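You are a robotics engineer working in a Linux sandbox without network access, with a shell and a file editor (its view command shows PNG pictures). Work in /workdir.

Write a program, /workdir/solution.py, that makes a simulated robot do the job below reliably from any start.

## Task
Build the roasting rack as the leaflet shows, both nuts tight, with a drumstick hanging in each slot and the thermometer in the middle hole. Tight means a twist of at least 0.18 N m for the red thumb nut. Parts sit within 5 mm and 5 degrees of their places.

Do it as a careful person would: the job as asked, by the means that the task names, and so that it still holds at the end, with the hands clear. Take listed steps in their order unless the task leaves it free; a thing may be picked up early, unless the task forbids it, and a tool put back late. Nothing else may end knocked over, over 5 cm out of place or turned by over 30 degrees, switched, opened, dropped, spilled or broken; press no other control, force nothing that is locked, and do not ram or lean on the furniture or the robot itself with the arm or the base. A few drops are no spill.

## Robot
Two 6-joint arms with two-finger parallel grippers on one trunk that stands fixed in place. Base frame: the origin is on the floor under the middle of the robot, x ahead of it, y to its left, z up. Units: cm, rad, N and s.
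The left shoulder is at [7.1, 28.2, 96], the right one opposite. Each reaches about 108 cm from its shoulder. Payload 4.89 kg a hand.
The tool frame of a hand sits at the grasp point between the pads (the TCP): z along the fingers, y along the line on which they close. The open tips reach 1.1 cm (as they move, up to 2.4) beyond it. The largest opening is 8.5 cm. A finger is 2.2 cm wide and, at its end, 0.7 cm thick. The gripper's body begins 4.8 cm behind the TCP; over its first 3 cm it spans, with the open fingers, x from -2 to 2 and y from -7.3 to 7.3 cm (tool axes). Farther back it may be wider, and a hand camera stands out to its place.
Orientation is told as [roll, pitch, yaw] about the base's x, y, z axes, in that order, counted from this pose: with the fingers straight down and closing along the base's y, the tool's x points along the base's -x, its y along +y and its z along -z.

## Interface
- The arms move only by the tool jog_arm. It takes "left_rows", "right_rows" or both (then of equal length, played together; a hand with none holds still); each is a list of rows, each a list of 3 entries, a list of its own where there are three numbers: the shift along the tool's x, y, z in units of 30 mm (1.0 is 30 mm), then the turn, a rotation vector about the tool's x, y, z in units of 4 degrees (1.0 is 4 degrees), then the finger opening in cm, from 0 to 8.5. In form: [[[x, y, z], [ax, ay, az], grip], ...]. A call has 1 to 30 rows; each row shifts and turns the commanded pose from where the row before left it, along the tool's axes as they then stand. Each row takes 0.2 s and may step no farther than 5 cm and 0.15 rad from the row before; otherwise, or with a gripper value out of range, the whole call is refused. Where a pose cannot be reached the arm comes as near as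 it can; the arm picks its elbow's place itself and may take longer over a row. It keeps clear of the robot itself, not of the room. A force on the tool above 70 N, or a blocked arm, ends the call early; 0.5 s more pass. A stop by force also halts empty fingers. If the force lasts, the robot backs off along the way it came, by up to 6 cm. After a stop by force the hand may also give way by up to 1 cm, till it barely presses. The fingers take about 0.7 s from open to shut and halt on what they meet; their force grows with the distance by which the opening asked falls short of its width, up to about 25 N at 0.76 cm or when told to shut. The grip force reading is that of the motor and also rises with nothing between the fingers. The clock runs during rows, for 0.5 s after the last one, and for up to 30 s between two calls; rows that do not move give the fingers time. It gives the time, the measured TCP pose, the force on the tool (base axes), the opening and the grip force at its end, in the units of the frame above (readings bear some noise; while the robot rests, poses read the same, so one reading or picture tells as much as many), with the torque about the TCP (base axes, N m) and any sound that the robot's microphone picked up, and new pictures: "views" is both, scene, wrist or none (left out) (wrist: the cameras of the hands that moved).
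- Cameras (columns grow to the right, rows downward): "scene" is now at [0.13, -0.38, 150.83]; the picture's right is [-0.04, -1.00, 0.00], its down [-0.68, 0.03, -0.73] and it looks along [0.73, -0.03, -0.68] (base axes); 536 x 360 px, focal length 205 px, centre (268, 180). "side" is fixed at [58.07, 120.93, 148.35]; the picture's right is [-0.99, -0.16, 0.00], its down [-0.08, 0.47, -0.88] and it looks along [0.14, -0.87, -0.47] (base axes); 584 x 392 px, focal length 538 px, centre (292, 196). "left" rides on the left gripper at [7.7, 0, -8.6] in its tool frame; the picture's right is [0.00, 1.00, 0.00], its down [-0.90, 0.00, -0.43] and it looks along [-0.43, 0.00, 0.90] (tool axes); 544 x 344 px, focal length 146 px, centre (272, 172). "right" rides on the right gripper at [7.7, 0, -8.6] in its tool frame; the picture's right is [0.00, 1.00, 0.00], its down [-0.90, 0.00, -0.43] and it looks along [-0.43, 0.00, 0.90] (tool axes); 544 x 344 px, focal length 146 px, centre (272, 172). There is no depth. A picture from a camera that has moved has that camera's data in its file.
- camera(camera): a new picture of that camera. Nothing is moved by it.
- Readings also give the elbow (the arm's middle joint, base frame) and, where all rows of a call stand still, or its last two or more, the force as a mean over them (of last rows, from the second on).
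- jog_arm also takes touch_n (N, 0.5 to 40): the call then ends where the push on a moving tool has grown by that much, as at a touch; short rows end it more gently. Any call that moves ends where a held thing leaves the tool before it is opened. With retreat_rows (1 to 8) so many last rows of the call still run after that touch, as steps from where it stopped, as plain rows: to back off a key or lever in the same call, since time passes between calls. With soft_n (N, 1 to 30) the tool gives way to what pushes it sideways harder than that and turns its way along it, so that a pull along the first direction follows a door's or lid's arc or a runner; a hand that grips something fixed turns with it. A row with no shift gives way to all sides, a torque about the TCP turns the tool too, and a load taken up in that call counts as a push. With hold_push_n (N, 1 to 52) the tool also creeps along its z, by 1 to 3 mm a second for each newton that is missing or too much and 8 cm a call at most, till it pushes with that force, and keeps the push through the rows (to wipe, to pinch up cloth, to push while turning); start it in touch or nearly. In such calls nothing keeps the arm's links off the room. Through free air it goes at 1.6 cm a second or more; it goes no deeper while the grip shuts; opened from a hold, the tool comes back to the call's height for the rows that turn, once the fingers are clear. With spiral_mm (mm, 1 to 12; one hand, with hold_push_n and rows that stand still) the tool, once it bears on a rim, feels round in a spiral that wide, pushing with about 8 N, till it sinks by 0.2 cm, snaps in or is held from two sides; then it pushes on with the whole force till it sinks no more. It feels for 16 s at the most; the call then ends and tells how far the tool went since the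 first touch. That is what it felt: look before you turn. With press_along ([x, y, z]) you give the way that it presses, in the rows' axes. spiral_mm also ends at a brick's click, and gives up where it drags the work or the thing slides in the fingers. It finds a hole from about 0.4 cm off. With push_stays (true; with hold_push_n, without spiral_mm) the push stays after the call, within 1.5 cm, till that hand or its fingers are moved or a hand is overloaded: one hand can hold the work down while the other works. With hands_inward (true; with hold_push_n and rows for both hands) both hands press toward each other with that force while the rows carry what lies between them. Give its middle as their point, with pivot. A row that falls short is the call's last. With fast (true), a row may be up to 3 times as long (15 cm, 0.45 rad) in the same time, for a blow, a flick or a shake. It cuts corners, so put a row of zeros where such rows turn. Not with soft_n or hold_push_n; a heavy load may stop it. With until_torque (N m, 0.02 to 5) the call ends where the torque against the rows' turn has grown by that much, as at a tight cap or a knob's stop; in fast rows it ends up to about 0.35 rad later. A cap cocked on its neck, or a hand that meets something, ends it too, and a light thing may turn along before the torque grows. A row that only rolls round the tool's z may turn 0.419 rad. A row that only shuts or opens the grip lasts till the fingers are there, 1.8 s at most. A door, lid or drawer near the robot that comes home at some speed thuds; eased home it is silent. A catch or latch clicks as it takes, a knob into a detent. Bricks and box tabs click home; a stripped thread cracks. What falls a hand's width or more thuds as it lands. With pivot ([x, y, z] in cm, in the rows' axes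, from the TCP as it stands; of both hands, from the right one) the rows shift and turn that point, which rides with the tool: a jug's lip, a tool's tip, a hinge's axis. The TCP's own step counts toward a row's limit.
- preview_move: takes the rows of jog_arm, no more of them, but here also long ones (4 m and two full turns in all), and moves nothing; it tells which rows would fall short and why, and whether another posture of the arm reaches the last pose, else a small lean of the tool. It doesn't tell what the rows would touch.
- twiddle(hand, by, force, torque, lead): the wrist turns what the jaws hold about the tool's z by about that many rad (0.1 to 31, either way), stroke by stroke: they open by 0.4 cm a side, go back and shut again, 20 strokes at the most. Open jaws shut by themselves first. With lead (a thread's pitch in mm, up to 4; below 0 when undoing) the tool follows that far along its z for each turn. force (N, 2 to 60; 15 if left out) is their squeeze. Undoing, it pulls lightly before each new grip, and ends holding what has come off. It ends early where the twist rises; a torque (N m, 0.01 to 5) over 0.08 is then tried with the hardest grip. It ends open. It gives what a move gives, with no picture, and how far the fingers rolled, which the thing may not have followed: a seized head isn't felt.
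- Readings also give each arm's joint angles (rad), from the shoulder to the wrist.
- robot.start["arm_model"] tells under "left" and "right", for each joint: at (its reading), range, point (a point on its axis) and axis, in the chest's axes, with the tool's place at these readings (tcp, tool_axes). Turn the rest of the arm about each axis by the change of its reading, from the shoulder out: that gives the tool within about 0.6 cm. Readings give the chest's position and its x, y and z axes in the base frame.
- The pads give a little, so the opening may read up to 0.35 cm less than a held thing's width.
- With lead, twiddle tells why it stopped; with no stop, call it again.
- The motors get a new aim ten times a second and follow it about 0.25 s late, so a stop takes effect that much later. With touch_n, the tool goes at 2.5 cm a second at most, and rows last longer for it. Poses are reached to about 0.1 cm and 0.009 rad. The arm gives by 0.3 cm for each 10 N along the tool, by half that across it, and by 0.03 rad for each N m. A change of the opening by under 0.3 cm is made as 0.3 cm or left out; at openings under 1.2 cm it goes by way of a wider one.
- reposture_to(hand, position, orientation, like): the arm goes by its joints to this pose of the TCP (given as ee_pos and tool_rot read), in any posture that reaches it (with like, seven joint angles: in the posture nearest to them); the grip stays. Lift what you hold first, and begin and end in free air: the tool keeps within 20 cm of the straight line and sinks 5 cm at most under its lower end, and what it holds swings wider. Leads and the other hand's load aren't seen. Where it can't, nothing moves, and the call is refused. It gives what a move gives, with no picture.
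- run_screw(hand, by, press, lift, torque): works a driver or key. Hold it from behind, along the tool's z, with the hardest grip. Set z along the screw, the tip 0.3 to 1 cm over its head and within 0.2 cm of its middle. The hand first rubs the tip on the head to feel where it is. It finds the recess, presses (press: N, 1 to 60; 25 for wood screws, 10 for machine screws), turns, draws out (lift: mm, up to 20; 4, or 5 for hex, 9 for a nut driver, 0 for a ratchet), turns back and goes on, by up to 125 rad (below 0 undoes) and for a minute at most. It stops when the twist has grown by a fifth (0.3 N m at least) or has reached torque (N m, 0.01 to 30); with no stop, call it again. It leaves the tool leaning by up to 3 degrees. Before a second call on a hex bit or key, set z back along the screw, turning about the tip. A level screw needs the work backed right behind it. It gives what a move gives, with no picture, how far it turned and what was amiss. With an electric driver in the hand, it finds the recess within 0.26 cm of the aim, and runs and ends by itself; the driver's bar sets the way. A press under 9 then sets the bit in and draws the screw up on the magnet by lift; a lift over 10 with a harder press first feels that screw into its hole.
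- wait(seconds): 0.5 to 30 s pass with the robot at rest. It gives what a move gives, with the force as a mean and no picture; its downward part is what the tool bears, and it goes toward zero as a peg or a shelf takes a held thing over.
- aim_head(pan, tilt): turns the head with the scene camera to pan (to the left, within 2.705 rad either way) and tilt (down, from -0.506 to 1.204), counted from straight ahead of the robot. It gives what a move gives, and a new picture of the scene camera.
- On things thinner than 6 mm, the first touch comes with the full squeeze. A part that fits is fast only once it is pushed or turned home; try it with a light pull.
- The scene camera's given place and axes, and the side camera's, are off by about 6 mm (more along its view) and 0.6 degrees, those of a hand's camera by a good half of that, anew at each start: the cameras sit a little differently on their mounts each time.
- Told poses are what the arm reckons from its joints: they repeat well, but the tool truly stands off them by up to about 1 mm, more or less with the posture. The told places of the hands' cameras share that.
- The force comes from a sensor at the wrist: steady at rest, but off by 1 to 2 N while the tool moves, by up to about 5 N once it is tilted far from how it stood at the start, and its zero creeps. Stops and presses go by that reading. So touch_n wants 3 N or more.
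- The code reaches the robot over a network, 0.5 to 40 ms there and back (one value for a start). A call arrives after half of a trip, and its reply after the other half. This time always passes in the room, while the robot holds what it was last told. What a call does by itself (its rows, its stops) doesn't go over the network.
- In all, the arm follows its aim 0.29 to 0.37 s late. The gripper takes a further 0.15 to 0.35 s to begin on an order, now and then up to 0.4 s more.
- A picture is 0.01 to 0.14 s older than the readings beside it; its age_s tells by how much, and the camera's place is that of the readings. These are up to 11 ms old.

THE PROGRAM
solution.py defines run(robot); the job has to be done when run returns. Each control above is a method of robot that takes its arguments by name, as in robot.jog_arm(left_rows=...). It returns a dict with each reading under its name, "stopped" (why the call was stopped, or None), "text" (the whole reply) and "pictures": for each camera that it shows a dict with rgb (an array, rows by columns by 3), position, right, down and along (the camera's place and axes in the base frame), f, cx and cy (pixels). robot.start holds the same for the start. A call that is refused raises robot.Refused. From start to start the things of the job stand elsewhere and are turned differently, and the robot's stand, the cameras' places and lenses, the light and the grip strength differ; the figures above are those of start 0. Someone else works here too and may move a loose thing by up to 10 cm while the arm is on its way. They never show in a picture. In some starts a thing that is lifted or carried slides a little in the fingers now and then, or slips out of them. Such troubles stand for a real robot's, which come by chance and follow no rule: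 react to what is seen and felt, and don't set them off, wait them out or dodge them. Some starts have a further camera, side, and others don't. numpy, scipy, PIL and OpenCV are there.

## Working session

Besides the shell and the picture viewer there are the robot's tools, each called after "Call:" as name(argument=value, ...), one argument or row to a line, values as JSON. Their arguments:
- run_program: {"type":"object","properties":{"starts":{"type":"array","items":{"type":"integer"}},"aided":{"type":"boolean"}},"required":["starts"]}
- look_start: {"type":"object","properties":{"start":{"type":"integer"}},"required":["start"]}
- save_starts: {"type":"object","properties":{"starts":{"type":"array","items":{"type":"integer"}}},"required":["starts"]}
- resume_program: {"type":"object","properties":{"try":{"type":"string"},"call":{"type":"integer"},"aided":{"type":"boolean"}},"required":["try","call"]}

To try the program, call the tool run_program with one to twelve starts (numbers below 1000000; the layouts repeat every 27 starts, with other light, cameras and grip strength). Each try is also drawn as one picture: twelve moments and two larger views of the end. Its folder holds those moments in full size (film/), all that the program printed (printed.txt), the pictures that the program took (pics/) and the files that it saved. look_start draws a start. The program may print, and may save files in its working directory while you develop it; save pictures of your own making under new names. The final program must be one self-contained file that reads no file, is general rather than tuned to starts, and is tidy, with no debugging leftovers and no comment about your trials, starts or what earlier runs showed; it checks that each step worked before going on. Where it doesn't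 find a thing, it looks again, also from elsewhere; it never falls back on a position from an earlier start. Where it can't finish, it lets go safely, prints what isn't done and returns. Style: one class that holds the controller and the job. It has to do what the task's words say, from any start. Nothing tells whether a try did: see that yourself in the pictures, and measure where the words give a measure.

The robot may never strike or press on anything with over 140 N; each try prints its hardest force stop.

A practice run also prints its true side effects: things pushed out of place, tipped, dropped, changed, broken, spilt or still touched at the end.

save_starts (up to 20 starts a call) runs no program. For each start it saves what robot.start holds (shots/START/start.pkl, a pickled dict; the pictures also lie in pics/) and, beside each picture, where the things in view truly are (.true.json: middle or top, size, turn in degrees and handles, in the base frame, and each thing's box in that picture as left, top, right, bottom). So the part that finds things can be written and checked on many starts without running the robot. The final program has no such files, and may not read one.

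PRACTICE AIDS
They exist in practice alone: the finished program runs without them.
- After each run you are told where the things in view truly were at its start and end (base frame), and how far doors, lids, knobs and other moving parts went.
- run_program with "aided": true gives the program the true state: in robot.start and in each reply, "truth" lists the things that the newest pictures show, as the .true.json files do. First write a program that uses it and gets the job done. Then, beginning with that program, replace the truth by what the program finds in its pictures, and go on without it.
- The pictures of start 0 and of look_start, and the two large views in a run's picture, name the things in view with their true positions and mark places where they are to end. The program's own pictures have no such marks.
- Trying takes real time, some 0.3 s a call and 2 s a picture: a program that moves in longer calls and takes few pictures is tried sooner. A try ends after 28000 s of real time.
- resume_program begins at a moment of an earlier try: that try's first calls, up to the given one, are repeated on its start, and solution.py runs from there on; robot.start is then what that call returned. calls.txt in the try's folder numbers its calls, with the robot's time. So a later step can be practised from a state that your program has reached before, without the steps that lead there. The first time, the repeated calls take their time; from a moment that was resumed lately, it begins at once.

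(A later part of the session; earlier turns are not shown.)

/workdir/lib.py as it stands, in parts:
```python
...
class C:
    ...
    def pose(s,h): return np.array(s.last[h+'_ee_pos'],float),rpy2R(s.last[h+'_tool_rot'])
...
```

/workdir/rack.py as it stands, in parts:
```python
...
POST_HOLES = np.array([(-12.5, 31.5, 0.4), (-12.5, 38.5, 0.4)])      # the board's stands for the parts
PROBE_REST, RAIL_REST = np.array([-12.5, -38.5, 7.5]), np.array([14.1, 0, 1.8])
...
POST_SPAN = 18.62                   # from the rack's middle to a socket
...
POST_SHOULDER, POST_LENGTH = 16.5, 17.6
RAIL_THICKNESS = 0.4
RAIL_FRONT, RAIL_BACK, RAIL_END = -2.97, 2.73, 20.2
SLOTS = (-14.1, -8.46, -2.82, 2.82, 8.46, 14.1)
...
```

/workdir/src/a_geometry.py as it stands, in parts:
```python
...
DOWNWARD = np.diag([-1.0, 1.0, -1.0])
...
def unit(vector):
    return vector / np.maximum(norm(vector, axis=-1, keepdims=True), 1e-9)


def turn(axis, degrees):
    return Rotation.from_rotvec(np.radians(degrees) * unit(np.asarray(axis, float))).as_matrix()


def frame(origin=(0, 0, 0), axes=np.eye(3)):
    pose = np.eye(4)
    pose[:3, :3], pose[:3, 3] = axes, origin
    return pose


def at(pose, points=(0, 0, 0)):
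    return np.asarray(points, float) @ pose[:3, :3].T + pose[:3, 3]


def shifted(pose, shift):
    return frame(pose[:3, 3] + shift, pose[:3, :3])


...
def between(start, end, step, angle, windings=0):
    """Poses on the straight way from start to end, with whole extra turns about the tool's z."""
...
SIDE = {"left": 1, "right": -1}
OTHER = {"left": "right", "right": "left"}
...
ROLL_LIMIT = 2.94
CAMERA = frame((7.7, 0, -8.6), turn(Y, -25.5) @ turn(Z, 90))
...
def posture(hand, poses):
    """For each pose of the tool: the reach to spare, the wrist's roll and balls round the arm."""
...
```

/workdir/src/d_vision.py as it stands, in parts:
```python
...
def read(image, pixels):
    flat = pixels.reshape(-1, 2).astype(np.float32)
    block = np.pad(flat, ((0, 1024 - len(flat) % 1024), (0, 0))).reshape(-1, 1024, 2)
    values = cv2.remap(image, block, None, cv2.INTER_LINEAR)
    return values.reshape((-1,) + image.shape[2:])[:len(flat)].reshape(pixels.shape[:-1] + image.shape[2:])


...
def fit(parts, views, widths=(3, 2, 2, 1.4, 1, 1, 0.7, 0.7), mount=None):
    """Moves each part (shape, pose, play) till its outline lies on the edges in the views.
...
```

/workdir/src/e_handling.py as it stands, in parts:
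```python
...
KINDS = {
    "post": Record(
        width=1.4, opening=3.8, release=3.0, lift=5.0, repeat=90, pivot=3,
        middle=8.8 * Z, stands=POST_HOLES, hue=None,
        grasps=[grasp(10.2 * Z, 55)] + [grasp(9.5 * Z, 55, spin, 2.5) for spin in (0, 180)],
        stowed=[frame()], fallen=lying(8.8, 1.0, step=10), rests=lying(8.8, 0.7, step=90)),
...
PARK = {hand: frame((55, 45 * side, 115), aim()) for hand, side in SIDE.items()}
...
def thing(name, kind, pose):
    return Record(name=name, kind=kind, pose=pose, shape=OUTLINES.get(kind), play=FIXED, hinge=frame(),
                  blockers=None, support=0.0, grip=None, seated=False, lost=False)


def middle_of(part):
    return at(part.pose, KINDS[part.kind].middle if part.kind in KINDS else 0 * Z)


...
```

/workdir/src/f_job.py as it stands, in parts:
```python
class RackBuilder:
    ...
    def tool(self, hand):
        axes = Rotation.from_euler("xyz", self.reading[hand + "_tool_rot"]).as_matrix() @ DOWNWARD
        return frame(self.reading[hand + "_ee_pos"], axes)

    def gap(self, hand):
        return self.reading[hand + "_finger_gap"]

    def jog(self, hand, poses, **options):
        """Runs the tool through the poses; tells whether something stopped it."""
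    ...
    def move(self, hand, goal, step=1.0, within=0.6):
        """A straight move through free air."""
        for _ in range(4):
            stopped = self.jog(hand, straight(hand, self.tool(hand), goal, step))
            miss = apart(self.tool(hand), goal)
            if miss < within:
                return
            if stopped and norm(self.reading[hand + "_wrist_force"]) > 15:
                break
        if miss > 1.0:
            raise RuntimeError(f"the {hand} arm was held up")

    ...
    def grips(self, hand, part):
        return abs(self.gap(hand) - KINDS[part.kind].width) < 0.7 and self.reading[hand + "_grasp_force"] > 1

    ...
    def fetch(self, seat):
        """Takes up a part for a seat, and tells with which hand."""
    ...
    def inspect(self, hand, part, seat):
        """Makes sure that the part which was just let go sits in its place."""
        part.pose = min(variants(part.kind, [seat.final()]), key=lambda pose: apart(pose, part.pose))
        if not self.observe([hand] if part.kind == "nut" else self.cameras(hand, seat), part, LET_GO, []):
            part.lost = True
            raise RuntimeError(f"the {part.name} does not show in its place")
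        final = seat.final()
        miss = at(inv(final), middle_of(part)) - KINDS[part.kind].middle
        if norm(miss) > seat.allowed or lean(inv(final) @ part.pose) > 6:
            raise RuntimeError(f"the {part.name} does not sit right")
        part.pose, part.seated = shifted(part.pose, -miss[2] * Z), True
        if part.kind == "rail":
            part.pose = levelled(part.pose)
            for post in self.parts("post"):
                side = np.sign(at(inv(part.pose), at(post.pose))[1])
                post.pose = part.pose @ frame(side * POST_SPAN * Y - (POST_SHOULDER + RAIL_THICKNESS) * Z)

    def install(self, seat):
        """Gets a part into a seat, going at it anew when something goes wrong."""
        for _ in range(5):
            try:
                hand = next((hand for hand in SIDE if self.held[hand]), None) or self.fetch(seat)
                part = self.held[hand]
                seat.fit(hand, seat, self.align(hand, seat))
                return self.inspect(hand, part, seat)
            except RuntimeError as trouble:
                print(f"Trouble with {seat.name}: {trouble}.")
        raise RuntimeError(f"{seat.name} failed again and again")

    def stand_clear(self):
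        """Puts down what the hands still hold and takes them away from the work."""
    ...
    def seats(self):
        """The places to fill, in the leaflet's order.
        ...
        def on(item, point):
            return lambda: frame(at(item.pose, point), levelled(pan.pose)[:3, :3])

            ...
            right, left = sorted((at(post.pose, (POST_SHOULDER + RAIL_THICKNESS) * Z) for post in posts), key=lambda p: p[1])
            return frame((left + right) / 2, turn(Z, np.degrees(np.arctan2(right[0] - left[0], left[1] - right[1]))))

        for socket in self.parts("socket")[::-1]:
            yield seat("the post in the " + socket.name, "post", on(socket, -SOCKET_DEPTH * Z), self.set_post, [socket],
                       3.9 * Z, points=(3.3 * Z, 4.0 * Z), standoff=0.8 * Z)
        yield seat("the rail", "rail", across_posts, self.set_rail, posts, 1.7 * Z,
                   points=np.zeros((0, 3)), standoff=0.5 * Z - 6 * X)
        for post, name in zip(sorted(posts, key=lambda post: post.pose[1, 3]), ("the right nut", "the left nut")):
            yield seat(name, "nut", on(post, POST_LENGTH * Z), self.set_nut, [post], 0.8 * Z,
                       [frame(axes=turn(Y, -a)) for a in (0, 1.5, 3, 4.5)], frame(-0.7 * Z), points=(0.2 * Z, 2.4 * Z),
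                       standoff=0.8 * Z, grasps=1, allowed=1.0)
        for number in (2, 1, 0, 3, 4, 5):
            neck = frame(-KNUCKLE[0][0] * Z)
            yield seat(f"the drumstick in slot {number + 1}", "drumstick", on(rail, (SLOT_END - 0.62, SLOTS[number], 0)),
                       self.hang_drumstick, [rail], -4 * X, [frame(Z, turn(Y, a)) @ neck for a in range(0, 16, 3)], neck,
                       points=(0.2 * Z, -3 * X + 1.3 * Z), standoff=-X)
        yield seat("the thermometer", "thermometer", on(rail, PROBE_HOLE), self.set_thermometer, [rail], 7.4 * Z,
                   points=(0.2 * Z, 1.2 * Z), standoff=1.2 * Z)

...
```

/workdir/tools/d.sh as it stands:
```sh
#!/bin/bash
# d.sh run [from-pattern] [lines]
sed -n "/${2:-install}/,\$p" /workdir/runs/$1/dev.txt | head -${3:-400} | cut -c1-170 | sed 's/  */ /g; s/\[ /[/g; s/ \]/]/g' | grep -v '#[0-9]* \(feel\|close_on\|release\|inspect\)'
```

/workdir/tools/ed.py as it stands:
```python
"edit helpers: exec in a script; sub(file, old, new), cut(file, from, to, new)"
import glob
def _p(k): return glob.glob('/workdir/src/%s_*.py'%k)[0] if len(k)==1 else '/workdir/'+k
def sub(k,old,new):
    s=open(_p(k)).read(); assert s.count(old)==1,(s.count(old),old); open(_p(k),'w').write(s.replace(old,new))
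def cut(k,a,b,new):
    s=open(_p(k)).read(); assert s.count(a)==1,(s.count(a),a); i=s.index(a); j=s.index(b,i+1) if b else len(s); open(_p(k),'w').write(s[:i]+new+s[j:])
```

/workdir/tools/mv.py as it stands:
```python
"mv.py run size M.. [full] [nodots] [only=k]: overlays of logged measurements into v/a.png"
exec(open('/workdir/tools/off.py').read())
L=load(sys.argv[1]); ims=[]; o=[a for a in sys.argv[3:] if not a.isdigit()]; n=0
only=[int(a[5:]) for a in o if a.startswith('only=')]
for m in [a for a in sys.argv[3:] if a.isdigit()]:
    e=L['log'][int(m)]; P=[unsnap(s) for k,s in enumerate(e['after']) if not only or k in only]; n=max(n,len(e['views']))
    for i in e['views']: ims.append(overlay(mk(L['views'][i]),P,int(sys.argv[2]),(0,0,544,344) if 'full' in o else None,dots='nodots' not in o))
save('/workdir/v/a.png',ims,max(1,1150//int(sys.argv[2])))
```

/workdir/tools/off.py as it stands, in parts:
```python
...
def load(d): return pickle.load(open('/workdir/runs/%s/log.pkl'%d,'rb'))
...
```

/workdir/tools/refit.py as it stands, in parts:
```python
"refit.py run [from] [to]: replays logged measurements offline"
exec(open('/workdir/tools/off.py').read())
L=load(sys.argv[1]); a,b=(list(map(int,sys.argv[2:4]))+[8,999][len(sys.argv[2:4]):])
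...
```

Call:
run_program(
  starts=[3,0,5,18,26,14],
  aided=true,
)

```text
start 3: the program ran to its end; ended at 690 s after 228 calls; force stops 0; side effects: none; picture: runs/025_start3/film.png
truly, at the start (base frame, cm): rack post middle [70.5, 44.5, 84.6], turned -90.0 degrees; rack post middle [70.5, 37.5, 84.6], turned -90.0 degrees; slotted rail middle [97.0, 6.0, 77.0], turned -90.0 degrees; spiced drumstick middle [87.0, 46.0, 77.9], turned -90.0 degrees; spiced drumstick middle [87.0, 39.4, 77.9], turned -90.0 degrees; spiced drumstick middle [87.0, 32.8, 77.9], turned -90.0 degrees; spiced drumstick middle [87.0, -20.8, 77.9], turned -90.0 degrees; spiced drumstick middle [87.0, -27.4, 77.9], turned -90.0 degrees; spiced drumstick middle [87.0, -34.0, 77.9], turned -90.0 degrees; oven thermometer middle [70.5, -32.5, 80.1], turned -90.0 degrees; red thumb nut middle [73.8, -9.7, 76.2], turned 166.0 degrees; red thumb nut middle [66.4, -9.8, 76.2], turned 142.0 degrees; ribbed meat tray middle [87.0, 39.4, 76.3], turned -90.0 degrees; ribbed meat tray middle [87.0, -27.4, 76.3], turned -90.0 degrees
truly, at the end (base frame, cm): rack post middle [84.5, 24.6, 84.6], turned -91.0 degrees; rack post middle [84.3, -12.7, 84.6], turned -92.0 degrees; slotted rail middle [84.3, 5.9, 92.5], turned -90.0 degrees; spiced drumstick middle [87.0, 46.0, 77.9], turned -90.0 degrees; spiced drumstick middle [87.0, 39.4, 77.9], turned -90.0 degrees; spiced drumstick middle [87.0, 32.8, 77.9], turned -90.0 degrees; spiced drumstick middle [87.0, -20.8, 77.9], turned -90.0 degrees; spiced drumstick middle [87.0, -27.4, 77.9], turned -90.0 degrees; spiced drumstick middle [87.0, -34.0, 77.9], turned -90.0 degrees; oven thermometer middle [70.5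, -32.5, 80.1], turned -90.0 degrees; red thumb nut middle [84.3, -12.7, 93.5], turned 147.0 degrees; red thumb nut middle [84.5, 24.7, 93.5], turned 146.0 degrees
Trouble with the drumstick in slot 3: the right arm has no clear way.
Trouble with the drumstick in slot 3: the right arm has no clear way.
Trouble with the drumstick in slot 3: the right arm has no clear way.
Trouble with the drumstick in slot 3: the right arm has no clear way.
Trouble with the drumstick in slot 3: the right arm has no clear way.
~^^^^^^
  File "solution.py", line 1449, in g
    if DEV.bad>5: raise Exception('dev: too many troubles')
                  ^^^^^^^^^^^^^^^^^^^^^^^^^^^^^^^^^^^^^^^^^
Exception: dev: too many troubles

real 1016 s, robot 690 s, views 50

start 0: the program ran to its end; ended at 769 s after 273 calls; force stops 0; side effects: none; picture: runs/025_start0/film.png
truly, at the start (base frame, cm): rack post middle [70.5, 39.5, 84.6], turned -90.0 degrees; rack post middle [70.5, 32.5, 84.6], turned -90.0 degrees; slotted rail middle [97.0, 1.0, 77.0], turned -90.0 degrees; spiced drumstick middle [87.0, 41.0, 77.9], turned -90.0 degrees; spiced drumstick middle [87.0, 34.4, 77.9], turned -90.0 degrees; spiced drumstick middle [87.0, 27.8, 77.9], turned -90.0 degrees; spiced drumstick middle [87.0, -25.8, 77.9], turned -90.0 degrees; spiced drumstick middle [87.0, -32.4, 77.9], turned -90.0 degrees; spiced drumstick middle [87.0, -39.0, 77.9], turned -90.0 degrees; oven thermometer middle [70.5, -37.5, 80.1], turned -90.0 degrees; red thumb nut middle [66.9, 0.5, 76.2], turned -21.0 degrees; red thumb nut middle [68.0, -14.7, 76.2], turned -77.0 degrees; ribbed meat tray middle [87.0, 34.4, 76.3], turned -90.0 degrees
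truly, at the end (base frame, cm): rack post middle [84.6, 19.6, 84.6], turned -92.0 degrees; rack post middle [84.3, -17.6, 84.6], turned -91.0 degrees; slotted rail middle [84.3, 0.9, 92.5], turned -90.0 degrees; spiced drumstick middle [87.0, 41.0, 77.9], turned -90.0 degrees; spiced drumstick middle [87.0, 34.4, 77.9], turned -90.0 degrees; spiced drumstick middle [87.0, 27.8, 77.9], turned -90.0 degrees; spiced drumstick middle [87.0, -25.8, 77.9], turned -90.0 degrees; spiced drumstick middle [87.0, -32.4, 77.9], turned -90.0 degrees; spiced drumstick middle [87.0, -39.0, 77.9], turned -90.0 degrees; oven thermometer middle [70.5, -37.5, 80.1], turned -90.0 degrees; red thumb nut middle [84.6, 19.6, 93.5], turned -158.0 degrees; red thumb nut middle [84.3, -17.6, 93.5], turned -95.0 degrees
Trouble with the left nut: the nut 1 did not catch its thread.
Trouble with the drumstick in slot 3: the right arm has no clear way.
Trouble with the drumstick in slot 3: the right arm has no clear way.
Trouble with the drumstick in slot 3: the right arm has no clear way.
Trouble with the drumstick in slot 3: the right arm has no clear way.
Trouble with the drumstick in slot 3: the right arm has no clear way.
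~^^^^^^
  File "solution.py", line 1449, in g
    if DEV.bad>5: raise Exception('dev: too many troubles')
                  ^^^^^^^^^^^^^^^^^^^^^^^^^^^^^^^^^^^^^^^^^
Exception: dev: too many troubles

real 1144 s, robot 769 s, views 56

start 5: the program ran to its end; ended at 131 s after 84 calls; force stops 0; side effects: none; picture: runs/025_start5/film.png
truly, at the start (base frame, cm): rack post middle [75.5, 34.5, 84.6], turned -90.0 degrees; rack post middle [75.5, 27.5, 84.6], turned -90.0 degrees; slotted rail middle [102.1, -4.0, 77.0], turned -90.0 degrees; spiced drumstick middle [92.0, 36.0, 77.9], turned -90.0 degrees; spiced drumstick middle [92.0, 29.4, 77.9], turned -90.0 degrees; spiced drumstick middle [92.0, 22.8, 77.9], turned -90.0 degrees; spiced drumstick middle [92.0, -30.8, 77.9], turned -90.0 degrees; spiced drumstick middle [92.0, -37.4, 77.9], turned -90.0 degrees; spiced drumstick middle [92.0, -44.0, 77.9], turned -90.0 degrees; oven thermometer middle [75.5, -42.5, 80.1], turned -90.0 degrees; red thumb nut middle [104.3, -33.1, 76.2], turned -124.0 degrees; red thumb nut middle [71.4, -25.1, 76.2], turned -86.0 degrees
truly, at the end (base frame, cm): rack post middle [75.5, 34.5, 84.6], turned -90.0 degrees; rack post middle [75.5, 27.5, 84.6], turned -90.0 degrees; slotted rail middle [102.1, -4.0, 77.0], turned -90.0 degrees; spiced drumstick middle [92.0, 36.0, 77.9], turned -90.0 degrees; spiced drumstick middle [92.0, 29.4, 77.9], turned -90.0 degrees; spiced drumstick middle [92.0, 22.8, 77.9], turned -90.0 degrees; spiced drumstick middle [92.0, -30.8, 77.9], turned -90.0 degrees; spiced drumstick middle [92.0, -37.4, 77.9], turned -90.0 degrees; spiced drumstick middle [92.0, -44.0, 77.9], turned -90.0 degrees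; oven thermometer middle [75.5, -42.5, 80.1], turned -90.0 degrees; red thumb nut middle [104.3, -33.1, 76.2], turned -124.0 degrees; red thumb nut middle [71.4, -25.1, 76.2], turned -86.0 degrees
Trouble with the post in the right socket: no post can be taken to its place.
Trouble with the post in the right socket: no post can be taken to its place.
Trouble with the post in the right socket: no post can be taken to its place.
Trouble with the post in the right socket: no post can be taken to its place.
Trouble with the post in the right socket: no post can be taken to its place.
Stopped, as the post in the right socket failed again and again. Not done: the post in the right socket, the post in the left socket, the rail, the right nut, the left nut, the drumstick in slot 3, the drumstick in slot 2, the drumstick in slot 1, the drumstick in slot 4, the drumstick in slot 5, the drumstick in slot 6, the thermometer.
real 276 s, robot 131 s, views 27

start 18: the program ran to its end; ended at 442 s after 185 calls; force stops 0; side effects: none; picture: runs/025_start18/film.png
truly, at the start (base frame, cm): rack post middle [70.5, 39.5, 84.6], turned -90.0 degrees; rack post middle [70.5, 32.5, 84.6], turned -90.0 degrees; slotted rail middle [97.0, 1.0, 77.0], turned -90.0 degrees; spiced drumstick middle [87.0, 41.0, 77.9], turned -90.0 degrees; spiced drumstick middle [87.0, 34.4, 77.9], turned -90.0 degrees; spiced drumstick middle [87.0, 27.8, 77.9], turned -90.0 degrees; spiced drumstick middle [87.0, -25.8, 77.9], turned -90.0 degrees; spiced drumstick middle [87.0, -32.4, 77.9], turned -90.0 degrees; spiced drumstick middle [87.0, -39.0, 77.9], turned -90.0 degrees; oven thermometer middle [70.5, -37.5, 80.1], turned -90.0 degrees; red thumb nut middle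 [70.9, -30.4, 76.2], turned 34.0 degrees; red thumb nut middle [63.5, -35.8, 75.2], turned -103.0 degrees; ribbed meat tray middle [87.0, -32.4, 76.3], turned -90.0 degrees
truly, at the end (base frame, cm): rack post middle [84.2, -17.6, 84.6], turned -90.0 degrees; rack post middle [84.2, 19.6, 84.6], turned -90.0 degrees; slotted rail middle [84.0, 1.1, 92.5], turned -90.0 degrees; spiced drumstick middle [87.0, 41.0, 77.9], turned -90.0 degrees; spiced drumstick middle [87.0, 34.4, 77.9], turned -90.0 degrees; spiced drumstick middle [87.0, 27.8, 77.9], turned -90.0 degrees; spiced drumstick middle [87.0, -25.8, 77.9], turned -90.0 degrees; spiced drumstick middle [87.0, -32.4, 77.9], turned -90.0 degrees; spiced drumstick middle [87.0, -39.0, 77.9], turned -90.0 degrees; oven thermometer middle [70.5, -37.5, 80.1], turned -90.0 degrees; red thumb nut middle [84.2, -17.6, 93.5], turned 16.0 degrees; red thumb nut middle [63.5, -35.8, 75.2], turned -103.0 degrees
Trouble with the left nut: no nut can be taken to its place.
Trouble with the left nut: no nut can be taken to its place.
Trouble with the left nut: no nut can be taken to its place.
Trouble with the left nut: no nut can be taken to its place.
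Trouble with the left nut: no nut can be taken to its place.
Stopped, as the left nut failed again and again. Not done: the left nut, the drumstick in slot 3, the drumstick in slot 2, the drumstick in slot 1, the drumstick in slot 4, the drumstick in slot 5, the drumstick in slot 6, the thermometer.
real 627 s, robot 442 s, views 43

start 26: the program ran to its end; ended at 192 s after 125 calls; force stops 0; side effects: none; picture: runs/025_start26/film.png
truly, at the start (base frame, cm): rack post middle [75.5, 49.5, 84.6], turned -90.0 degrees; rack post middle [75.5, 42.5, 84.6], turned -90.0 degrees; slotted rail middle [102.0, 11.0, 77.0], turned -90.0 degrees; spiced drumstick middle [92.0, 51.0, 77.9], turned -90.0 degrees; spiced drumstick middle [92.0, 44.4, 77.9], turned -90.0 degrees; spiced drumstick middle [92.0, 37.8, 77.9], turned -90.0 degrees; spiced drumstick middle [92.0, -15.8, 77.9], turned -90.0 degrees; spiced drumstick middle [92.0, -22.4, 77.9], turned -90.0 degrees; spiced drumstick middle [92.0, -29.0, 77.9], turned -90.0 degrees; oven thermometer middle [75.5, -27.5, 80.1], turned -90.0 degrees; red thumb nut middle [77.5, 13.6, 76.2], turned -112.0 degrees; red thumb nut middle [72.1, 12.7, 76.2], turned 110.0 degrees; ribbed meat tray middle [92.0, 44.4, 76.3], turned -90.0 degrees; white prep board middle [88.0, 11.0, 78.4], turned -90.0 degrees
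truly, at the end (base frame, cm): rack post middle [89.4, 29.6, 84.6], turned -90.0 degrees; rack post middle [89.3, -7.6, 84.6], turned -90.0 degrees; slotted rail middle [102.1, 11.0, 77.0], turned -90.0 degrees; spiced drumstick middle [92.0, 51.0, 77.9], turned -90.0 degrees; spiced drumstick middle [92.0, 44.4, 77.9], turned -90.0 degrees; spiced drumstick middle [92.0, 37.8, 77.9], turned -90.0 degrees; spiced drumstick middle [92.0, -15.8, 77.9], turned -90.0 degrees; spiced drumstick middle [92.0, -22.4, 77.9], turned -90.0 degrees; spiced drumstick middle [92.0, -29.0, 77.9], turned -90.0 degrees; oven thermometer middle [75.5, -27.5, 80.1], turned -90.0 degrees; red thumb nut middle [77.5, 13.6, 76.2], turned -112.0 degrees; red thumb nut middle [72.1, 12.7, 76.2], turned 110.0 degrees
Trouble with the rail: no rail can be taken to its place.
Trouble with the rail: no rail can be taken to its place.
Trouble with the rail: no rail can be taken to its place.
Trouble with the rail: no rail can be taken to its place.
Trouble with the rail: no rail can be taken to its place.
Stopped, as the rail failed again and again. Not done: the rail, the right nut, the left nut, the drumstick in slot 3, the drumstick in slot 2, the drumstick in slot 1, the drumstick in slot 4, the drumstick in slot 5, the drumstick in slot 6, the thermometer.
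real 250 s, robot 192 s, views 35

start 14: the program ran to its end; ended at 466 s after 188 calls; force stops 0; side effects: none; picture: runs/025_start14/film.png
truly, at the start (base frame, cm): rack post middle [75.5, 44.5, 84.6], turned -90.0 degrees; rack post middle [75.5, 37.5, 84.6], turned -90.0 degrees; slotted rail middle [102.0, 6.0, 77.0], turned -90.0 degrees; spiced drumstick middle [92.0, 46.0, 77.9], turned -90.0 degrees; spiced drumstick middle [92.0, 39.4, 77.9], turned -90.0 degrees; spiced drumstick middle [92.0, 32.8, 77.9], turned -90.0 degrees; spiced drumstick middle [92.0, -20.8, 77.9], turned -90.0 degrees; spiced drumstick middle [92.0, -27.4, 77.9], turned -90.0 degrees; spiced drumstick middle [92.0, -34.0, 77.9], turned -90.0 degrees; oven thermometer middle [75.5, -32.5, 80.1], turned -90.0 degrees; red thumb nut middle [71.0, -25.5, 76.2], turned -29.0 degrees; red thumb nut middle [70.4, 7.6, 76.2], turned -149.0 degrees; ribbed meat tray middle [92.0, -27.4, 76.3], turned -90.0 degrees; white prep board middle [88.0, 6.0, 78.4], turned -90.0 degrees; drip pan middle [89.5, 6.0, 77.2], turned -90.0 degrees
truly, at the end (base frame, cm): rack post middle [89.1, 24.6, 84.6], turned -90.0 degrees; rack post middle [89.1, -12.6, 84.6], turned -90.0 degrees; slotted rail middle [88.8, 5.9, 92.5], turned -90.0 degrees; spiced drumstick middle [92.0, 46.0, 77.9], turned -90.0 degrees; spiced drumstick middle [92.0, 39.4, 77.9], turned -90.0 degrees; spiced drumstick middle [92.0, 32.8, 77.9], turned -90.0 degrees; spiced drumstick middle [92.0, -20.8, 77.9], turned -90.0 degrees; spiced drumstick middle [92.0, -27.4, 77.9], turned -90.0 degrees; spiced drumstick middle [92.0, -34.0, 77.9], turned -90.0 degrees; oven thermometer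 middle [75.5, -32.5, 80.1], turned -90.0 degrees; red thumb nut middle [71.0, -25.5, 76.2], turned -29.0 degrees; red thumb nut middle [89.1, -12.6, 93.5], turned -167.0 degrees
Trouble with the left nut: no nut can be taken to its place.
Trouble with the left nut: no nut can be taken to its place.
Trouble with the left nut: no nut can be taken to its place.
Trouble with the left nut: no nut can be taken to its place.
Trouble with the left nut: no nut can be taken to its place.
Stopped, as the left nut failed again and again. Not done: the left nut, the drumstick in slot 3, the drumstick in slot 2, the drumstick in slot 1, the drumstick in slot 4, the drumstick in slot 5, the drumstick in slot 6, the thermometer.
real 642 s, robot 466 s, views 45
```

```bash
cd /workdir && tools/d.sh 025_start0 'install the rail' 200 | grep -v 'take left rail' | sed -n '8,75p'; ls shots | tr '\n' ' '; ls shots/5/pics; cat shots/5/pics/*scene.true.json | head -c 600
```

```text
 207.3 M20 post 1 sup 0.51 at [84.26 -17.64 84.5] lean 0.4/0 E[0.06 -0.04 -0.1] mv 0.10
 207.3 M20 post 2 sup 0.43 at [84.43 19.73 84.51] lean 0.5/0 E[0.13 0.13 -0.09] mv 0.18
 210.9 M21 rail sup 0.49 at [84.22 1.01 94.16] lean 0.6/1 E[0.02 0.11 0.06] mv 0.02
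 214.8 -> True short [0.11 -0.02 -0.51] p [81.11, 1.0, 93.91] F [-2.7, 1.4, -0.6] T [-0.18, -0.35, -0.12] gap 4.25/24.7
 219.7 M22 rail sup 0.55 at [84.14 1.06 92.63] lean 0.9/0 E[-0.06 0.06 0.13] mv 0.24
 219.7 #141 install the right nut
 219.7 #141 take right nut 2
 224.8 M23 nut 2 sup 0.49 at [68.02 -14.76 76.16] lean 0.0/0 E[0.02 -0.06 -0.04] mv 0.01
 226.9 M24 nut 2 sup 0.49 at [68.01 -14.76 76.16] lean 0.0/0 E[0.01 -0.06 -0.04] mv 0.01
 229.9 -> False short [-0.04 -0.01 -0.03] p [68.05, -14.75, 78.04] F [-0.2, 0.4, 0.5] T [-0.04, -0.04, 0.0] gap 4.45/0.0
 232.7 -> p [68.05, -14.75, 78.04] F [-0.5, 0.5, 0.7] T [-0.06, -0.06, -0.01] gap 2.59/24.5
 234.3 #152 align right the right nut
 246.4 S25 rail sup 0.40 at [84.16 1. 92.4] lean 0.0/0 E[-0.04 -0. -0.1]
 246.4 M26 nut 2 sup 0.34 at [84.18 -17.65 95.73] lean 0.3/0 E[-0.02 -0.05 0.03] mv 0.12
 246.4 M26 post 1 sup 0.51 at [84.23 -17.47 84.5] lean 0.2/0 E[0.03 0.13 -0.1] mv 0.16
 250.0 S27 rail sup 0.39 at [84.18 0.99 92.4] lean 0.0/0 E[-0.02 -0.01 -0.1]
 250.0 M28 nut 2 sup 0.36 at [84.32 -17.48 94.95] lean 0.3/1 E[0.02 -0.08 0.05] mv 0.04
 250.0 M28 post 1 sup 0.38 at [84.14 -17.52 84.5] lean 0.1/0 E[-0.06 0.08 -0.1] mv 0.07
 255.5 #166 start_thread right
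 259.2 -> True short [-0.02 0.01 -0.82] p [84.23, -17.46, 95.95] F [-0.1, 0.1, 0.8] T [-0.06, -0.04, -0.01] gap 2.59/25.2
 268.4 #173 tighten right
 394.7 #176 twiddle STOP the twist at the wrist rose to the torque asked for
 433.7 S29 rail sup 0.35 at [84.12 0.87 92.4] lean 0.0/0 E[0.02 -0.03 -0.1]
 433.7 M30 nut 2 sup 0.64 at [84.24 -17.65 93.35] lean 1.1/0 E[0.04 -0.05 -0.15] mv 0.15
 433.7 #181 install the left nut
 433.7 #181 take left nut 1
 439.2 M31 nut 1 sup 0.40 at [66.89 0.55 76.16] lean 0.0/0 E[-0.01 0.05 -0.04] mv 0.02
 441.4 M32 nut 1 sup 0.43 at [66.83 0.57 76.16] lean 0.0/0 E[-0.07 0.07 -0.04] mv 0.07
 444.5 -> False short [-0.08 0. 0.02] p [66.91, 0.57, 77.99] F [0.2, 0.4, 0.4] T [-0.05, 0.03, -0.01] gap 4.39/0.1
 447.3 -> p [66.89, 0.58, 78.02] F [0.5, 1.0, 0.5] T [-0.14, 0.09, -0.01] gap 2.56/25.0
 448.9 #192 align left the left nut
 459.7 S33 rail sup 0.48 at [84.03 0.88 92.4] lean 0.0/0 E[-0.07 -0.02 -0.1]
 459.7 M34 nut 1 sup 0.42 at [84.25 19.45 95.64] lean 0.2/1 E[-0.05 0.05 -0.16] mv 0.07
 459.7 M34 post 2 sup 0.43 at [84.14 19.5 84.5] lean 0.6/0 E[-0.16 -0.1 -0.1] mv 0.17
 463.3 S35 rail sup 0.48 at [84.04 0.89 92.4] lean 0.0/0 E[-0.06 -0.01 -0.1]
 463.3 M36 nut 1 sup 0.41 at [84.11 19.49 94.86] lean 0.1/1 E[0.01 -0.01 -0.24] mv 0.11
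 463.3 M36 post 2 sup 0.43 at [83.94 19.39 84.5] lean 0.4/0 E[-0.36 -0.21 -0.1] mv 0.27
 468.9 #206 start_thread left
 472.5 -> True short [-0.03 -0.03 -0.69] p [83.86, 19.41, 96.0] F [0.5, 0.9, 1.5] T [-0.12, 0.09, 0.0] gap 2.56/25.0
 485.1 #213 start_thread left
 488.6 -> True short [0. -0.03 -0.68] p [83.96, 19.41, 95.99] F [0.7, 0.8, 1.3] T [-0.09, 0.12, 0.0] gap 2.56/24.7
 501.2 #220 start_thread left
 504.8 -> True short [-0.04 0.07 -0.7] p [83.87, 19.44, 96.01] F [0.4, 1.3, 0.9] T [-0.15, 0.09, 0.0] gap 2.56/24.7
 517.3 #227 start_thread left
 521.0 -> True short [0.03 -0.09 -0.7] p [83.67, 19.47, 96.01] F [0.5, 1.1, 1.2] T [-0.13, 0.12, -0.01] gap 2.56/24.1
 533.6 #234 start_thread left
 537.2 -> True short [0.02 -0.02 -0.68] p [83.81, 19.27, 95.99] F [0.6, 1.3, 1.5] T [-0.16, 0.12, 0.0] gap 2.56/25.1
 545.5 #240 align left the left nut
 553.1 S37 rail sup 0.44 at [84.16 0.79 92.4] lean 0.0/0 E[-0.04 -0.01 -0.1]
 553.1 M38 nut 1 sup 0.52 at [83.9 19.45 95.88] lean 0.4/1 E[0. 0.15 -0.12] mv 0.18
 553.1 M38 post 2 sup 0.45 at [84.29 19.42 84.5] lean 0.8/1 E[-0.11 -0.08 -0.1] mv 0.23
 556.6 S39 rail sup 0.44 at [84.16 0.82 92.4] lean 0.0/0 E[-0.04 0.02 -0.1]
 556.6 M40 nut 1 sup 0.52 at [84.32 19.32 94.96] lean 0.6/1 E[0.02 0.12 -0.14] mv 0.04
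 556.6 M40 post 2 sup 0.55 at [84.43 19.59 84.5] lean 1.3/1 E[0.03 0.09 -0.1] mv 0.19
 560.0 S41 rail sup 0.42 at [84.16 0.79 92.4] lean 0.0/0 E[-0.04 -0.01 -0.1]
 560.0 M42 nut 1 sup 0.50 at [84.52 19.4 94.86] lean 0.8/1 E[0.02 0.1 -0.04] mv 0.05
 560.0 M42 post 2 sup 0.44 at [84.44 19.59 84.5] lean 1.4/1 E[0.04 0.09 -0.1] mv 0.04
 565.5 #258 start_thread left
 569.4 -> True short [-0.03 0.02 -0.68] p [84.7, 19.38, 95.84] F [0.5, 1.2, 1.2] T [-0.09, 0.15, -0.01] gap 2.56/25.5
 579.5 #264 tighten left
 709.9 #267 twiddle STOP the twist at the wrist rose to the torque asked for
 760.9 S43 rail sup 0.42 at [84.29 0.9 92.4] lean 0.0/0 E[-0.01 0. -0.1]
 760.9 M44 nut 1 sup 0.60 at [84.57 19.67 93.42] lean 1.6/0 E[-0.03 0.07 -0.08] mv 0.23
 760.9 #272 install the drumstick in slot 3
 760.9 #272 take right drumstick 2
 768.6 !!! the right arm has no clear way
 768.6 #273 take right drumstick 2
 768.6 !!! the right arm has no clear way
0 1 10 11 12 13 14 15 16 17 18 19 2 20 21 22 23 24 25 26 3 4 5 6 7 8 9 000_left.json
000_left.png
000_left.true.json
000_right.json
000_right.png
000_right.true.json
000_scene.json
000_scene.png
000_scene.true.json
000_side.json
000_side.png
000_side.true.json
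{"time_s": 0.0, "things": [{"name": "rack post", "centre": [75.5, 34.5, 84.6], "size": [1.4, 1.4, 17.6], "yaw": -90.0, "tilt": 0, "foot_top_z": [75.8, 93.4], "box": [194, 159, 204, 183]}, {"name": "rack post", "centre": [75.5, 27.5, 84.6], "size": [1.4, 1.4, 17.6], "yaw": -90.0, "tilt": 0, "foot_top_z": [75.8, 93.4], "box": [209, 159, 218, 183]}, {"name": "slotted rail", "centre": [102.1, -4.0, 77.0], "size": [40.4, 5.7, 0.5], "yaw": -90.0, "tilt": 0, "foot_top_z": [76.8, 77.3], "box": [243, 150, 312, 157]}, {"name": "spiced drumstick", "centre": [92.0, 36.0, 77.9], "size": [4.3, 4.3, 12.6], "
```

```bash
cd /workdir && python tools/mv.py 025_start0 380 34 36 40 && python - <<'EOF'
from PIL import Image
print(Image.open('/workdir/v/a.png').size)
EOF
```

```text
(657, 764)
```

View /workdir/v/a.png

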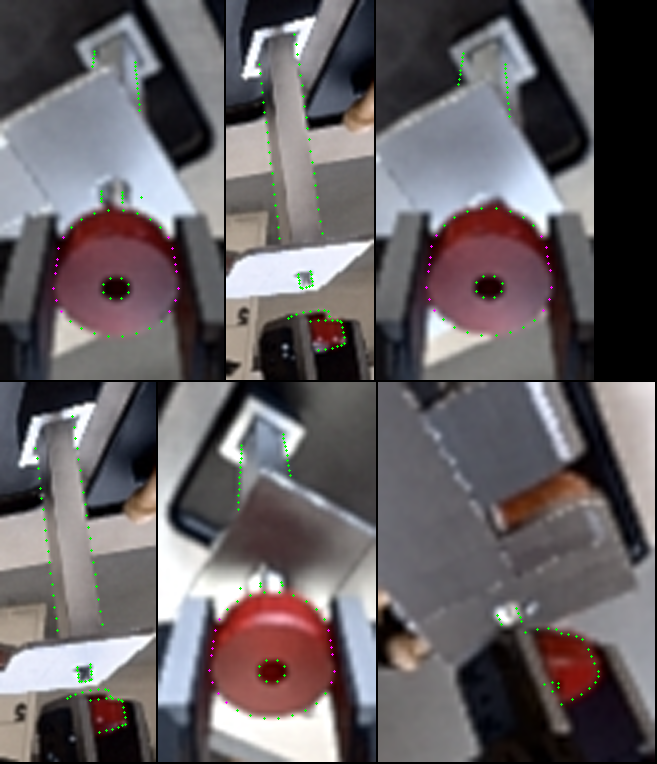

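```bash
cd /workdir && python - <<'EOF'
exec(open('/workdir/tools/ed.py').read())
cut('f','        for post, name in zip(sorted(posts','        for number in','''        for hand, side in reversed(SIDE.items()):
            yield seat(f"the {hand} nut", "nut", on(rail, (0, side * POST_SPAN, STUD)), self.set_nut, [rail], 0.8 * Z,
                       [frame(axes=turn(Y, -a)) for a in (0, 1.5, 3, 4.5)], frame(-STUD * Z), points=(0.2 * Z, 2.4 * Z),
                       standoff=0.8 * Z, grasps=1, allowed=1.0)
''')
sub('c','RAIL_THICKNESS = 0.4\n','RAIL_THICKNESS, STUD = 0.4, 0.7     # the stud stands out of the rail by that much\n')
cut('f','''        if part.kind == "rail":
            part.pose = levelled''','\n    def install','')
EOF
cat > tools/sim.py <<'EOF'
"sim.py layouts..: kinematic stand-in for the robot, to test the planner"
exec(open('/workdir/tools/off.py').read())
import json,traceback
def layout(n):
    T=[]
    for f in glob.glob('/workdir/shots/%d/pics/*.true.json'%n):
        for u in json.load(open(f))['things']:
            if not any(u['name']==w['name'] and norm(np.subtract(u['centre'],w['centre']))<1 for w in T): T.append(u)
    return T
class Sim(RackBuilder):
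    def __init__(s,n,verbose=0,noise=0):
        r={'time':0}
        for h in SIDE: r.update({h+'_ee_pos':at(PARK[h]),h+'_tool_rot':[0,0,0],h+'_finger_gap':8.5,h+'_grasp_force':0,h+'_wrist_force':[0,0,0],h+'_torque':[0,0,0]})
        super().__init__(Record(start=r,Refused=KeyError)); s.n=n; s.v=verbose; s.out=[]; s.target=None; s.low=(9,''); s.step=''; s.rng=np.random.default_rng(n+noise); s.noise=noise
    def take_stock(s):
        T=layout(s.n); c=[u['centre'] for u in T if 'rail' in u['name']][0]; x,y=round(c[0]-.1)-12.5,c[1]
        s.pan=thing('pan','pan',frame((x-.27,y,79))); s.board=thing('board','board',frame((x-1.5,y,75.4))); s.things+=[s.board,s.pan]
        s.things+=[thing(h+' socket','socket',s.pan.pose@frame(d*POST_SPAN*Y)) for h,d in SIDE.items()]
        for t in s.things[1:]: t.seated=True
        s.things+=[thing('tray','tray',frame((x+2.5,y+d*33.4,75.4))) for d in(1,-1)]
        s.things+=[thing('post %d'%k,'post',s.board.pose@frame(p)) for k,p in enumerate(POST_HOLES)]+[thing('rail','rail',s.board.pose@frame(RAIL_REST)),thing('thermometer','thermometer',s.board.pose@frame(PROBE_REST))]
        s.things+=[thing('drumstick %d'%k,'drumstick',frame((x+2.5,y+d,77.9),turn(Y,90))) for k,d in enumerate((40,33.4,26.8,-26.8,-33.4,-40))]
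        N=[u for u in T if 'nut' in u['name']]; assert len(N)==2,N
        for k,u in enumerate(N): s.things.append(thing('nut %d'%k,'nut',frame(u['centre'],turn(Z,u['yaw']-90)@turn(Y,90*(u['tilt']>45)))@frame(-.8*Z)))
        if s.noise:
            for t in s.things: t.pose=shifted(t.pose,s.rng.normal(0,.08,3)*(1,1,.5))
    def say(s,*a):
        s.out.append(' '.join(map(str,a)))
        if s.v: print(s.out[-1])
    def call(s,control,**a):
        r=s.reading; r['stopped']=None
        for h in SIDE:
            if h+'_rows' in a:
                P=[s.tool(h)]
                for sh,tu,g in a[h+'_rows']: P.append(P[-1]@frame(np.multiply(sh,3),Rotation.from_rotvec(np.radians(tu)*4).as_matrix()))
                P=np.array(P); r['time']+=.2*len(P)+.3
                gap=max(g,KINDS[s.target.kind].width) if s.target and (s.held[h] or norm(middle_of(s.target)-at(P[-1]))<4) else g
                sp,ro,_=posture(h,P)
                if sp.min()<0 or abs(ro).max()>3.1: s.say('   UNREACHABLE',s.step,h,at(P[-1]),'%.1f %.1f'%(sp.min(),abs(ro).max()))
                else:
                    room=s.room(h,P,gap,s.target,other_arm=False).min()
                    if room>-9 and room<s.low[0]: s.low=(room,s.step)
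                r[h+'_ee_pos']=at(P[-1]); r[h+'_tool_rot']=Rotation.from_matrix(P[-1][:3,:3]@DOWNWARD).as_euler('xyz'); r[h+'_finger_gap']=gap; r[h+'_grasp_force']=5*(g<gap)
        for h,p in s.held.items():
            if p: p.pose=s.tool(h)@p.grip
        return 'torque asked' if control=='twiddle' else None
    def look(s,c): return Record(pose=s.tool(c)@CAMERA)
    def measure(s,*a): return True
    def track_rack(s,*a): pass
    def feel(s,h,goal,force,step=.3):
        way=at(goal)-at(s.tool(h)); s.jog(h,between(s.tool(h),shifted(goal,-unit(way)*{10:.3,6:.3,4:.3,3:.1,5:.2*bool(s.held[h])}[force]),1,.05)); return True
    def start_thread(s,h,goal):
        s.move(h,goal); f=min(ROLL_LIMIT-.3-posture(h,s.tool(h)[None])[1][0],3.5); n=s.held[h]
        s.jog(h,[n.pose@frame(axes=turn(Z,-np.degrees(r)))@inv(n.grip) for r in np.arange(0,f,.14)]); return True
    def take(s,h,part,g):
        s.target=part; T=part.pose@g; s.say('  take',h,part.name,middle_of(part),'along',T[:3,2],'spare %.1f roll %.1f'%tuple(x[0] for x in posture(h,T[None])[:2]),'room %.2f'%s.room(h,T[None],KINDS[part.kind].opening,part,other_arm=False)[0])
        return super().take(h,part,g)
    def put_down(s,h,rest): s.say('  put down',at(rest)); super().put_down(h,rest)
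    def align(s,h,seat):
        T=super().align(h,seat); s.say('  put ',h,'along',T[:3,2],'spare %.1f roll %.1f'%tuple(x[0] for x in posture(h,T[None])[:2]),'room %.2f'%s.room(h,T[None],KINDS[seat.kind].release,s.target,other_arm=False)[0],'watcher %.0f'%norm(at(s.tool(OTHER[h])@CAMERA)-at(s.held[h].pose))); return T
    def install(s,seat):
        s.step=seat.name; s.say(seat.name); h=s.fetch(seat); p=s.held[h]; seat.fit(h,seat,s.align(h,seat)); s.inspect(h,p,seat)
is_plausible=lambda *a:True
def simulate(n,v=0,noise=0):
    s=Sim(n,v,noise); t=time.time(); s.take_stock(); bad=''
    try:
        for seat in s.seats(): s.install(seat)
        s.stand_clear()
    except RuntimeError as e: bad='FAIL %s: %s'%(s.step,e)
    print(n,at(s.pan.pose)[:2],'%.0fs cpu %.0f'%(s.reading['time'],time.time()-t),'low %.2f %s'%s.low,'relays',sum('put down' in l for l in s.out),[l for l in s.out if 'UNR' in l][:1] or '',bad,flush=True); return s
if __name__=='__main__':
    for n in [a for a in sys.argv[1:] if a.isdigit()]: simulate(int(n),'-v' in sys.argv,'-n' in sys.argv)
EOF
python - <<'EOF'
__name__='x'
exec(open('/workdir/tools/sim.py').read())
for n in range(27):
    T=layout(n); c=[u['centre'] for u in T if 'rail' in u['name']][0]
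    print(n,c[:2],[(u['centre'],u['yaw'],u['tilt']) if u['tilt'] else u['centre'][:2] for u in T if 'nut' in u['name']])
EOF
```

```text
0 [97.0, 1.0] [[66.9, 0.5], [68.0, -14.7]]
1 [102.0, 1.0] [[69.9, -7.6], [72.1, -32.4]]
2 [97.0, 1.0] [[67.8, -31.0], [70.2, -5.4]]
3 [97.0, 6.0] [[73.8, -9.7], [66.4, -9.8]]
4 [97.0, 11.0] [[65.7, 15.4], [67.6, 9.8]]
5 [102.1, -4.0] [[104.3, -33.1], [71.4, -25.1]]
6 [97.0, 11.0] [[72.9, 2.6], [99.2, -12.8]]
7 [97.0, -4.0] [[72.5, -9.8], [65.3, -18.3]]
8 [102.0, -4.0] [[77.4, -10.8], [72.8, -14.0]]
9 [97.0, 6.0] [[69.0, -5.5], [100.6, -22.6]]
10 [97.0, -4.0] [[71.6, -17.9], [72.7, -47.3]]
11 [97.1, -4.0] [[69.3, -1.2], [71.8, -16.1]]
12 [97.0, 6.0] [[68.5, 10.8], [65.4, -33.1]]
13 [97.0, 1.0] [[68.1, -3.4], [73.2, -16.7]]
14 [102.0, 6.0] [[71.0, -25.5], [70.4, 7.6]]
15 [97.0, 6.0] [[70.3, -2.2], [70.5, -9.1]]
16 [102.0, -4.0] [[77.3, -31.2], [70.7, -25.7]]
17 [97.0, 6.0] [[74.2, -22.6], [68.5, -5.7]]
18 [97.0, 1.0] [[70.9, -30.4], ([63.5, -35.8, 75.2], -103.0, 90)]
19 [102.0, 6.0] [[79.4, -18.1], [70.8, -17.1]]
20 [97.0, -4.0] [[65.0, -24.6], [100.9, -28.7]]
21 [102.0, 6.0] [[73.2, 0.6], [76.8, -12.4]]
22 [97.0, 11.0] [([63.2, 0.7, 75.2], 92.0, 90), [73.1, -7.3]]
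23 [97.0, 1.0] [[69.9, -10.7], [71.2, -25.6]]
24 [97.0, 1.0] [[73.6, -17.7], [71.2, -8.9]]
25 [102.0, -4.0] [[72.3, 0.3], [80.1, -31.7]]
26 [102.0, 11.0] [[77.5, 13.6], [72.1, 12.7]]
```

```bash
cd /workdir && python - <<'EOF'
exec(open('/workdir/tools/ed.py').read())
sub('tools/sim.py',"turn(Z,u['yaw']-90)@","turn(Z,(u['yaw']%180+90) if u['tilt']>45 else 0)@")
EOF
python tools/sim.py 3 5 14 18 26 -v 2>&1 | sed 's/  */ /g; s/\[ /[/g; s/ \]/]/g'
```

```text
the post in the right socket
 take left post 0 [70.5 37.5 84.6] along [0.82 0. -0.57] spare 44.4 roll 0.1 room 1.57
 put left along [0.82 0. -0.57] spare 9.2 roll -0.4 room 4.98 watcher 20
the post in the left socket
 take left post 1 [70.5 44.5 84.6] along [0.82 0. -0.57] spare 44.8 roll 0.2 room 3.96
 put left along [0.82 0. -0.57] spare 27.8 roll -0.0 room 4.98 watcher 24
the rail
 take left rail [97.1 6. 77.2] along [0.64 0. -0.77] spare 9.5 roll 2.9 room 0.88
 put left along [0.64 0. -0.77] spare 20.3 roll 2.9 room 13.33 watcher 69
the right nut
 take right nut 0 [73.8 -9.7 76.2] along [0. 0. -1.] spare 17.5 roll 0.0 room 0.50
 put right along [0. 0. -1.] spare 5.3 roll -0.1 room 1.12 watcher 24
the left nut
 take left nut 1 [66.4 -9.8 76.2] along [0. 0. -1.] spare 13.0 roll -0.0 room 0.50
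 put left along [0. 0. -1.] spare 8.6 roll 0.5 room 1.12 watcher 24
the drumstick in slot 3
 take right drumstick 4 [85.5 -27.4 77.9] along [-0.34 0. -0.94] spare 3.1 roll 0.0 room 0.47
3 [84.23 6.] 158s cpu 10 low 0.31 the right nut relays 0 FAIL the drumstick in slot 3: the right arm has no clear way
the post in the right socket
 take right post 0 [75.5 27.5 84.6] along [0.82 0. -0.57] spare 4.3 roll 0.5 room 1.57
 put right along [0.82 0. -0.57] spare 22.4 roll 0.1 room 4.98 watcher 24
the post in the left socket
 take left post 1 [75.5 34.5 84.6] along [0.82 0. -0.57] spare 38.8 roll 0.1 room 3.96
 put left along [0.82 0. -0.57] spare 19.6 roll -0.1 room 4.98 watcher 24
the rail
 take right rail [102.1 -4. 77.2] along [0.64 0. -0.77] spare 4.1 roll -2.9 room 0.88
 put right along [0.64 0. -0.77] spare 15.0 roll -2.9 room 13.33 watcher 71
the right nut
 take right nut 1 [71.4 -25.1 76.2] along [0. 0. -1.] spare 25.1 roll 0.1 room 0.50
 put right along [0. 0. -1.] spare 3.4 roll 0.1 room 1.12 watcher 24
the left nut
5 [89.23 -4.] 109s cpu 4 low 0.31 the right nut relays 0 FAIL the left nut: no nut can be taken to its place
the post in the right socket
 take left post 0 [75.5 37.5 84.6] along [0.82 0. -0.57] spare 39.2 roll 0.1 room 1.57
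 put left along [0.82 0. -0.57] spare 5.3 roll -0.3 room 4.98 watcher 20
the post in the left socket
 take left post 1 [75.5 44.5 84.6] along [0.82 0. -0.57] spare 39.5 roll 0.2 room 3.96
 put left along [0.82 0. -0.57] spare 22.9 roll -0.0 room 4.98 watcher 24
the rail
 take left rail [102.1 6. 77.2] along [0.64 0. -0.77] spare 4.9 roll 2.9 room 0.88
 put left along [0.64 0. -0.77] spare 16.0 roll 2.9 room 13.33 watcher 72
the right nut
 take right nut 0 [71. -25.5 76.2] along [0. 0. -1.] spare 25.6 roll 0.0 room 0.50
 put right along [0.05 0. -1.] spare 2.2 roll 0.2 room 1.08 watcher 28
the left nut
 take left nut 1 [70.4 7.6 76.2] along [0. 0. -1.] spare 19.6 roll -0.0 room 0.50
 put left along [0. 0. -1.] spare 3.9 roll 0.2 room 1.12 watcher 24
the drumstick in slot 3
 take left drumstick 1 [90.5 39.4 77.9] along [-0.24 0. -0.97] spare 2.1 roll 0.1 room 0.47
14 [89.23 6.] 141s cpu 9 low 0.31 the right nut relays 0 FAIL the drumstick in slot 3: the left arm has no clear way
the post in the right socket
 take left post 0 [70.5 32.5 84.6] along [0.82 0. -0.57] spare 43.5 roll 0.1 room 1.57
 put left along [0.82 0. -0.57] spare 5.8 roll -0.4 room 4.98 watcher 20
the post in the left socket
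 take left post 1 [70.5 39.5 84.6] along [0.82 0. -0.57] spare 44.6 roll 0.1 room 3.96
 put left along [0.82 0. -0.57] spare 26.2 roll -0.1 room 4.98 watcher 24
the rail
 take left rail [97.1 1. 77.2] along [0.64 0. -0.77] spare 7.2 roll 2.9 room 0.88
 put left along [0.64 0. -0.77] spare 17.7 roll 2.8 room 13.33 watcher 66
the right nut
 take right nut 0 [70.9 -30.4 76.2] along [0. 0. -1.] spare 26.8 roll -0.8 room 0.50
 put right along [0. 0. -1.] spare 6.8 roll -0.6 room 1.12 watcher 24
the left nut
18 [84.23 1.] 115s cpu 5 low 0.31 the right nut relays 0 FAIL the left nut: no nut can be taken to its place
the post in the right socket
 take left post 0 [75.5 42.5 84.6] along [0.82 0. -0.57] spare 39.5 roll 0.2 room 1.57
 put left along [0.82 0. -0.57] spare 8.4 roll -0.3 room 4.98 watcher 20
the post in the left socket
 take left post 1 [75.5 49.5 84.6] along [0.82 0. -0.57] spare 39.2 roll 0.3 room 3.96
 put left along [0.82 0. -0.57] spare 24.1 roll 0.0 room 4.98 watcher 24
the rail
26 [89.23 11.] 50s cpu 2 low 1.57 the post in the right socket relays 0 FAIL the rail: no rail can be taken to its place
```

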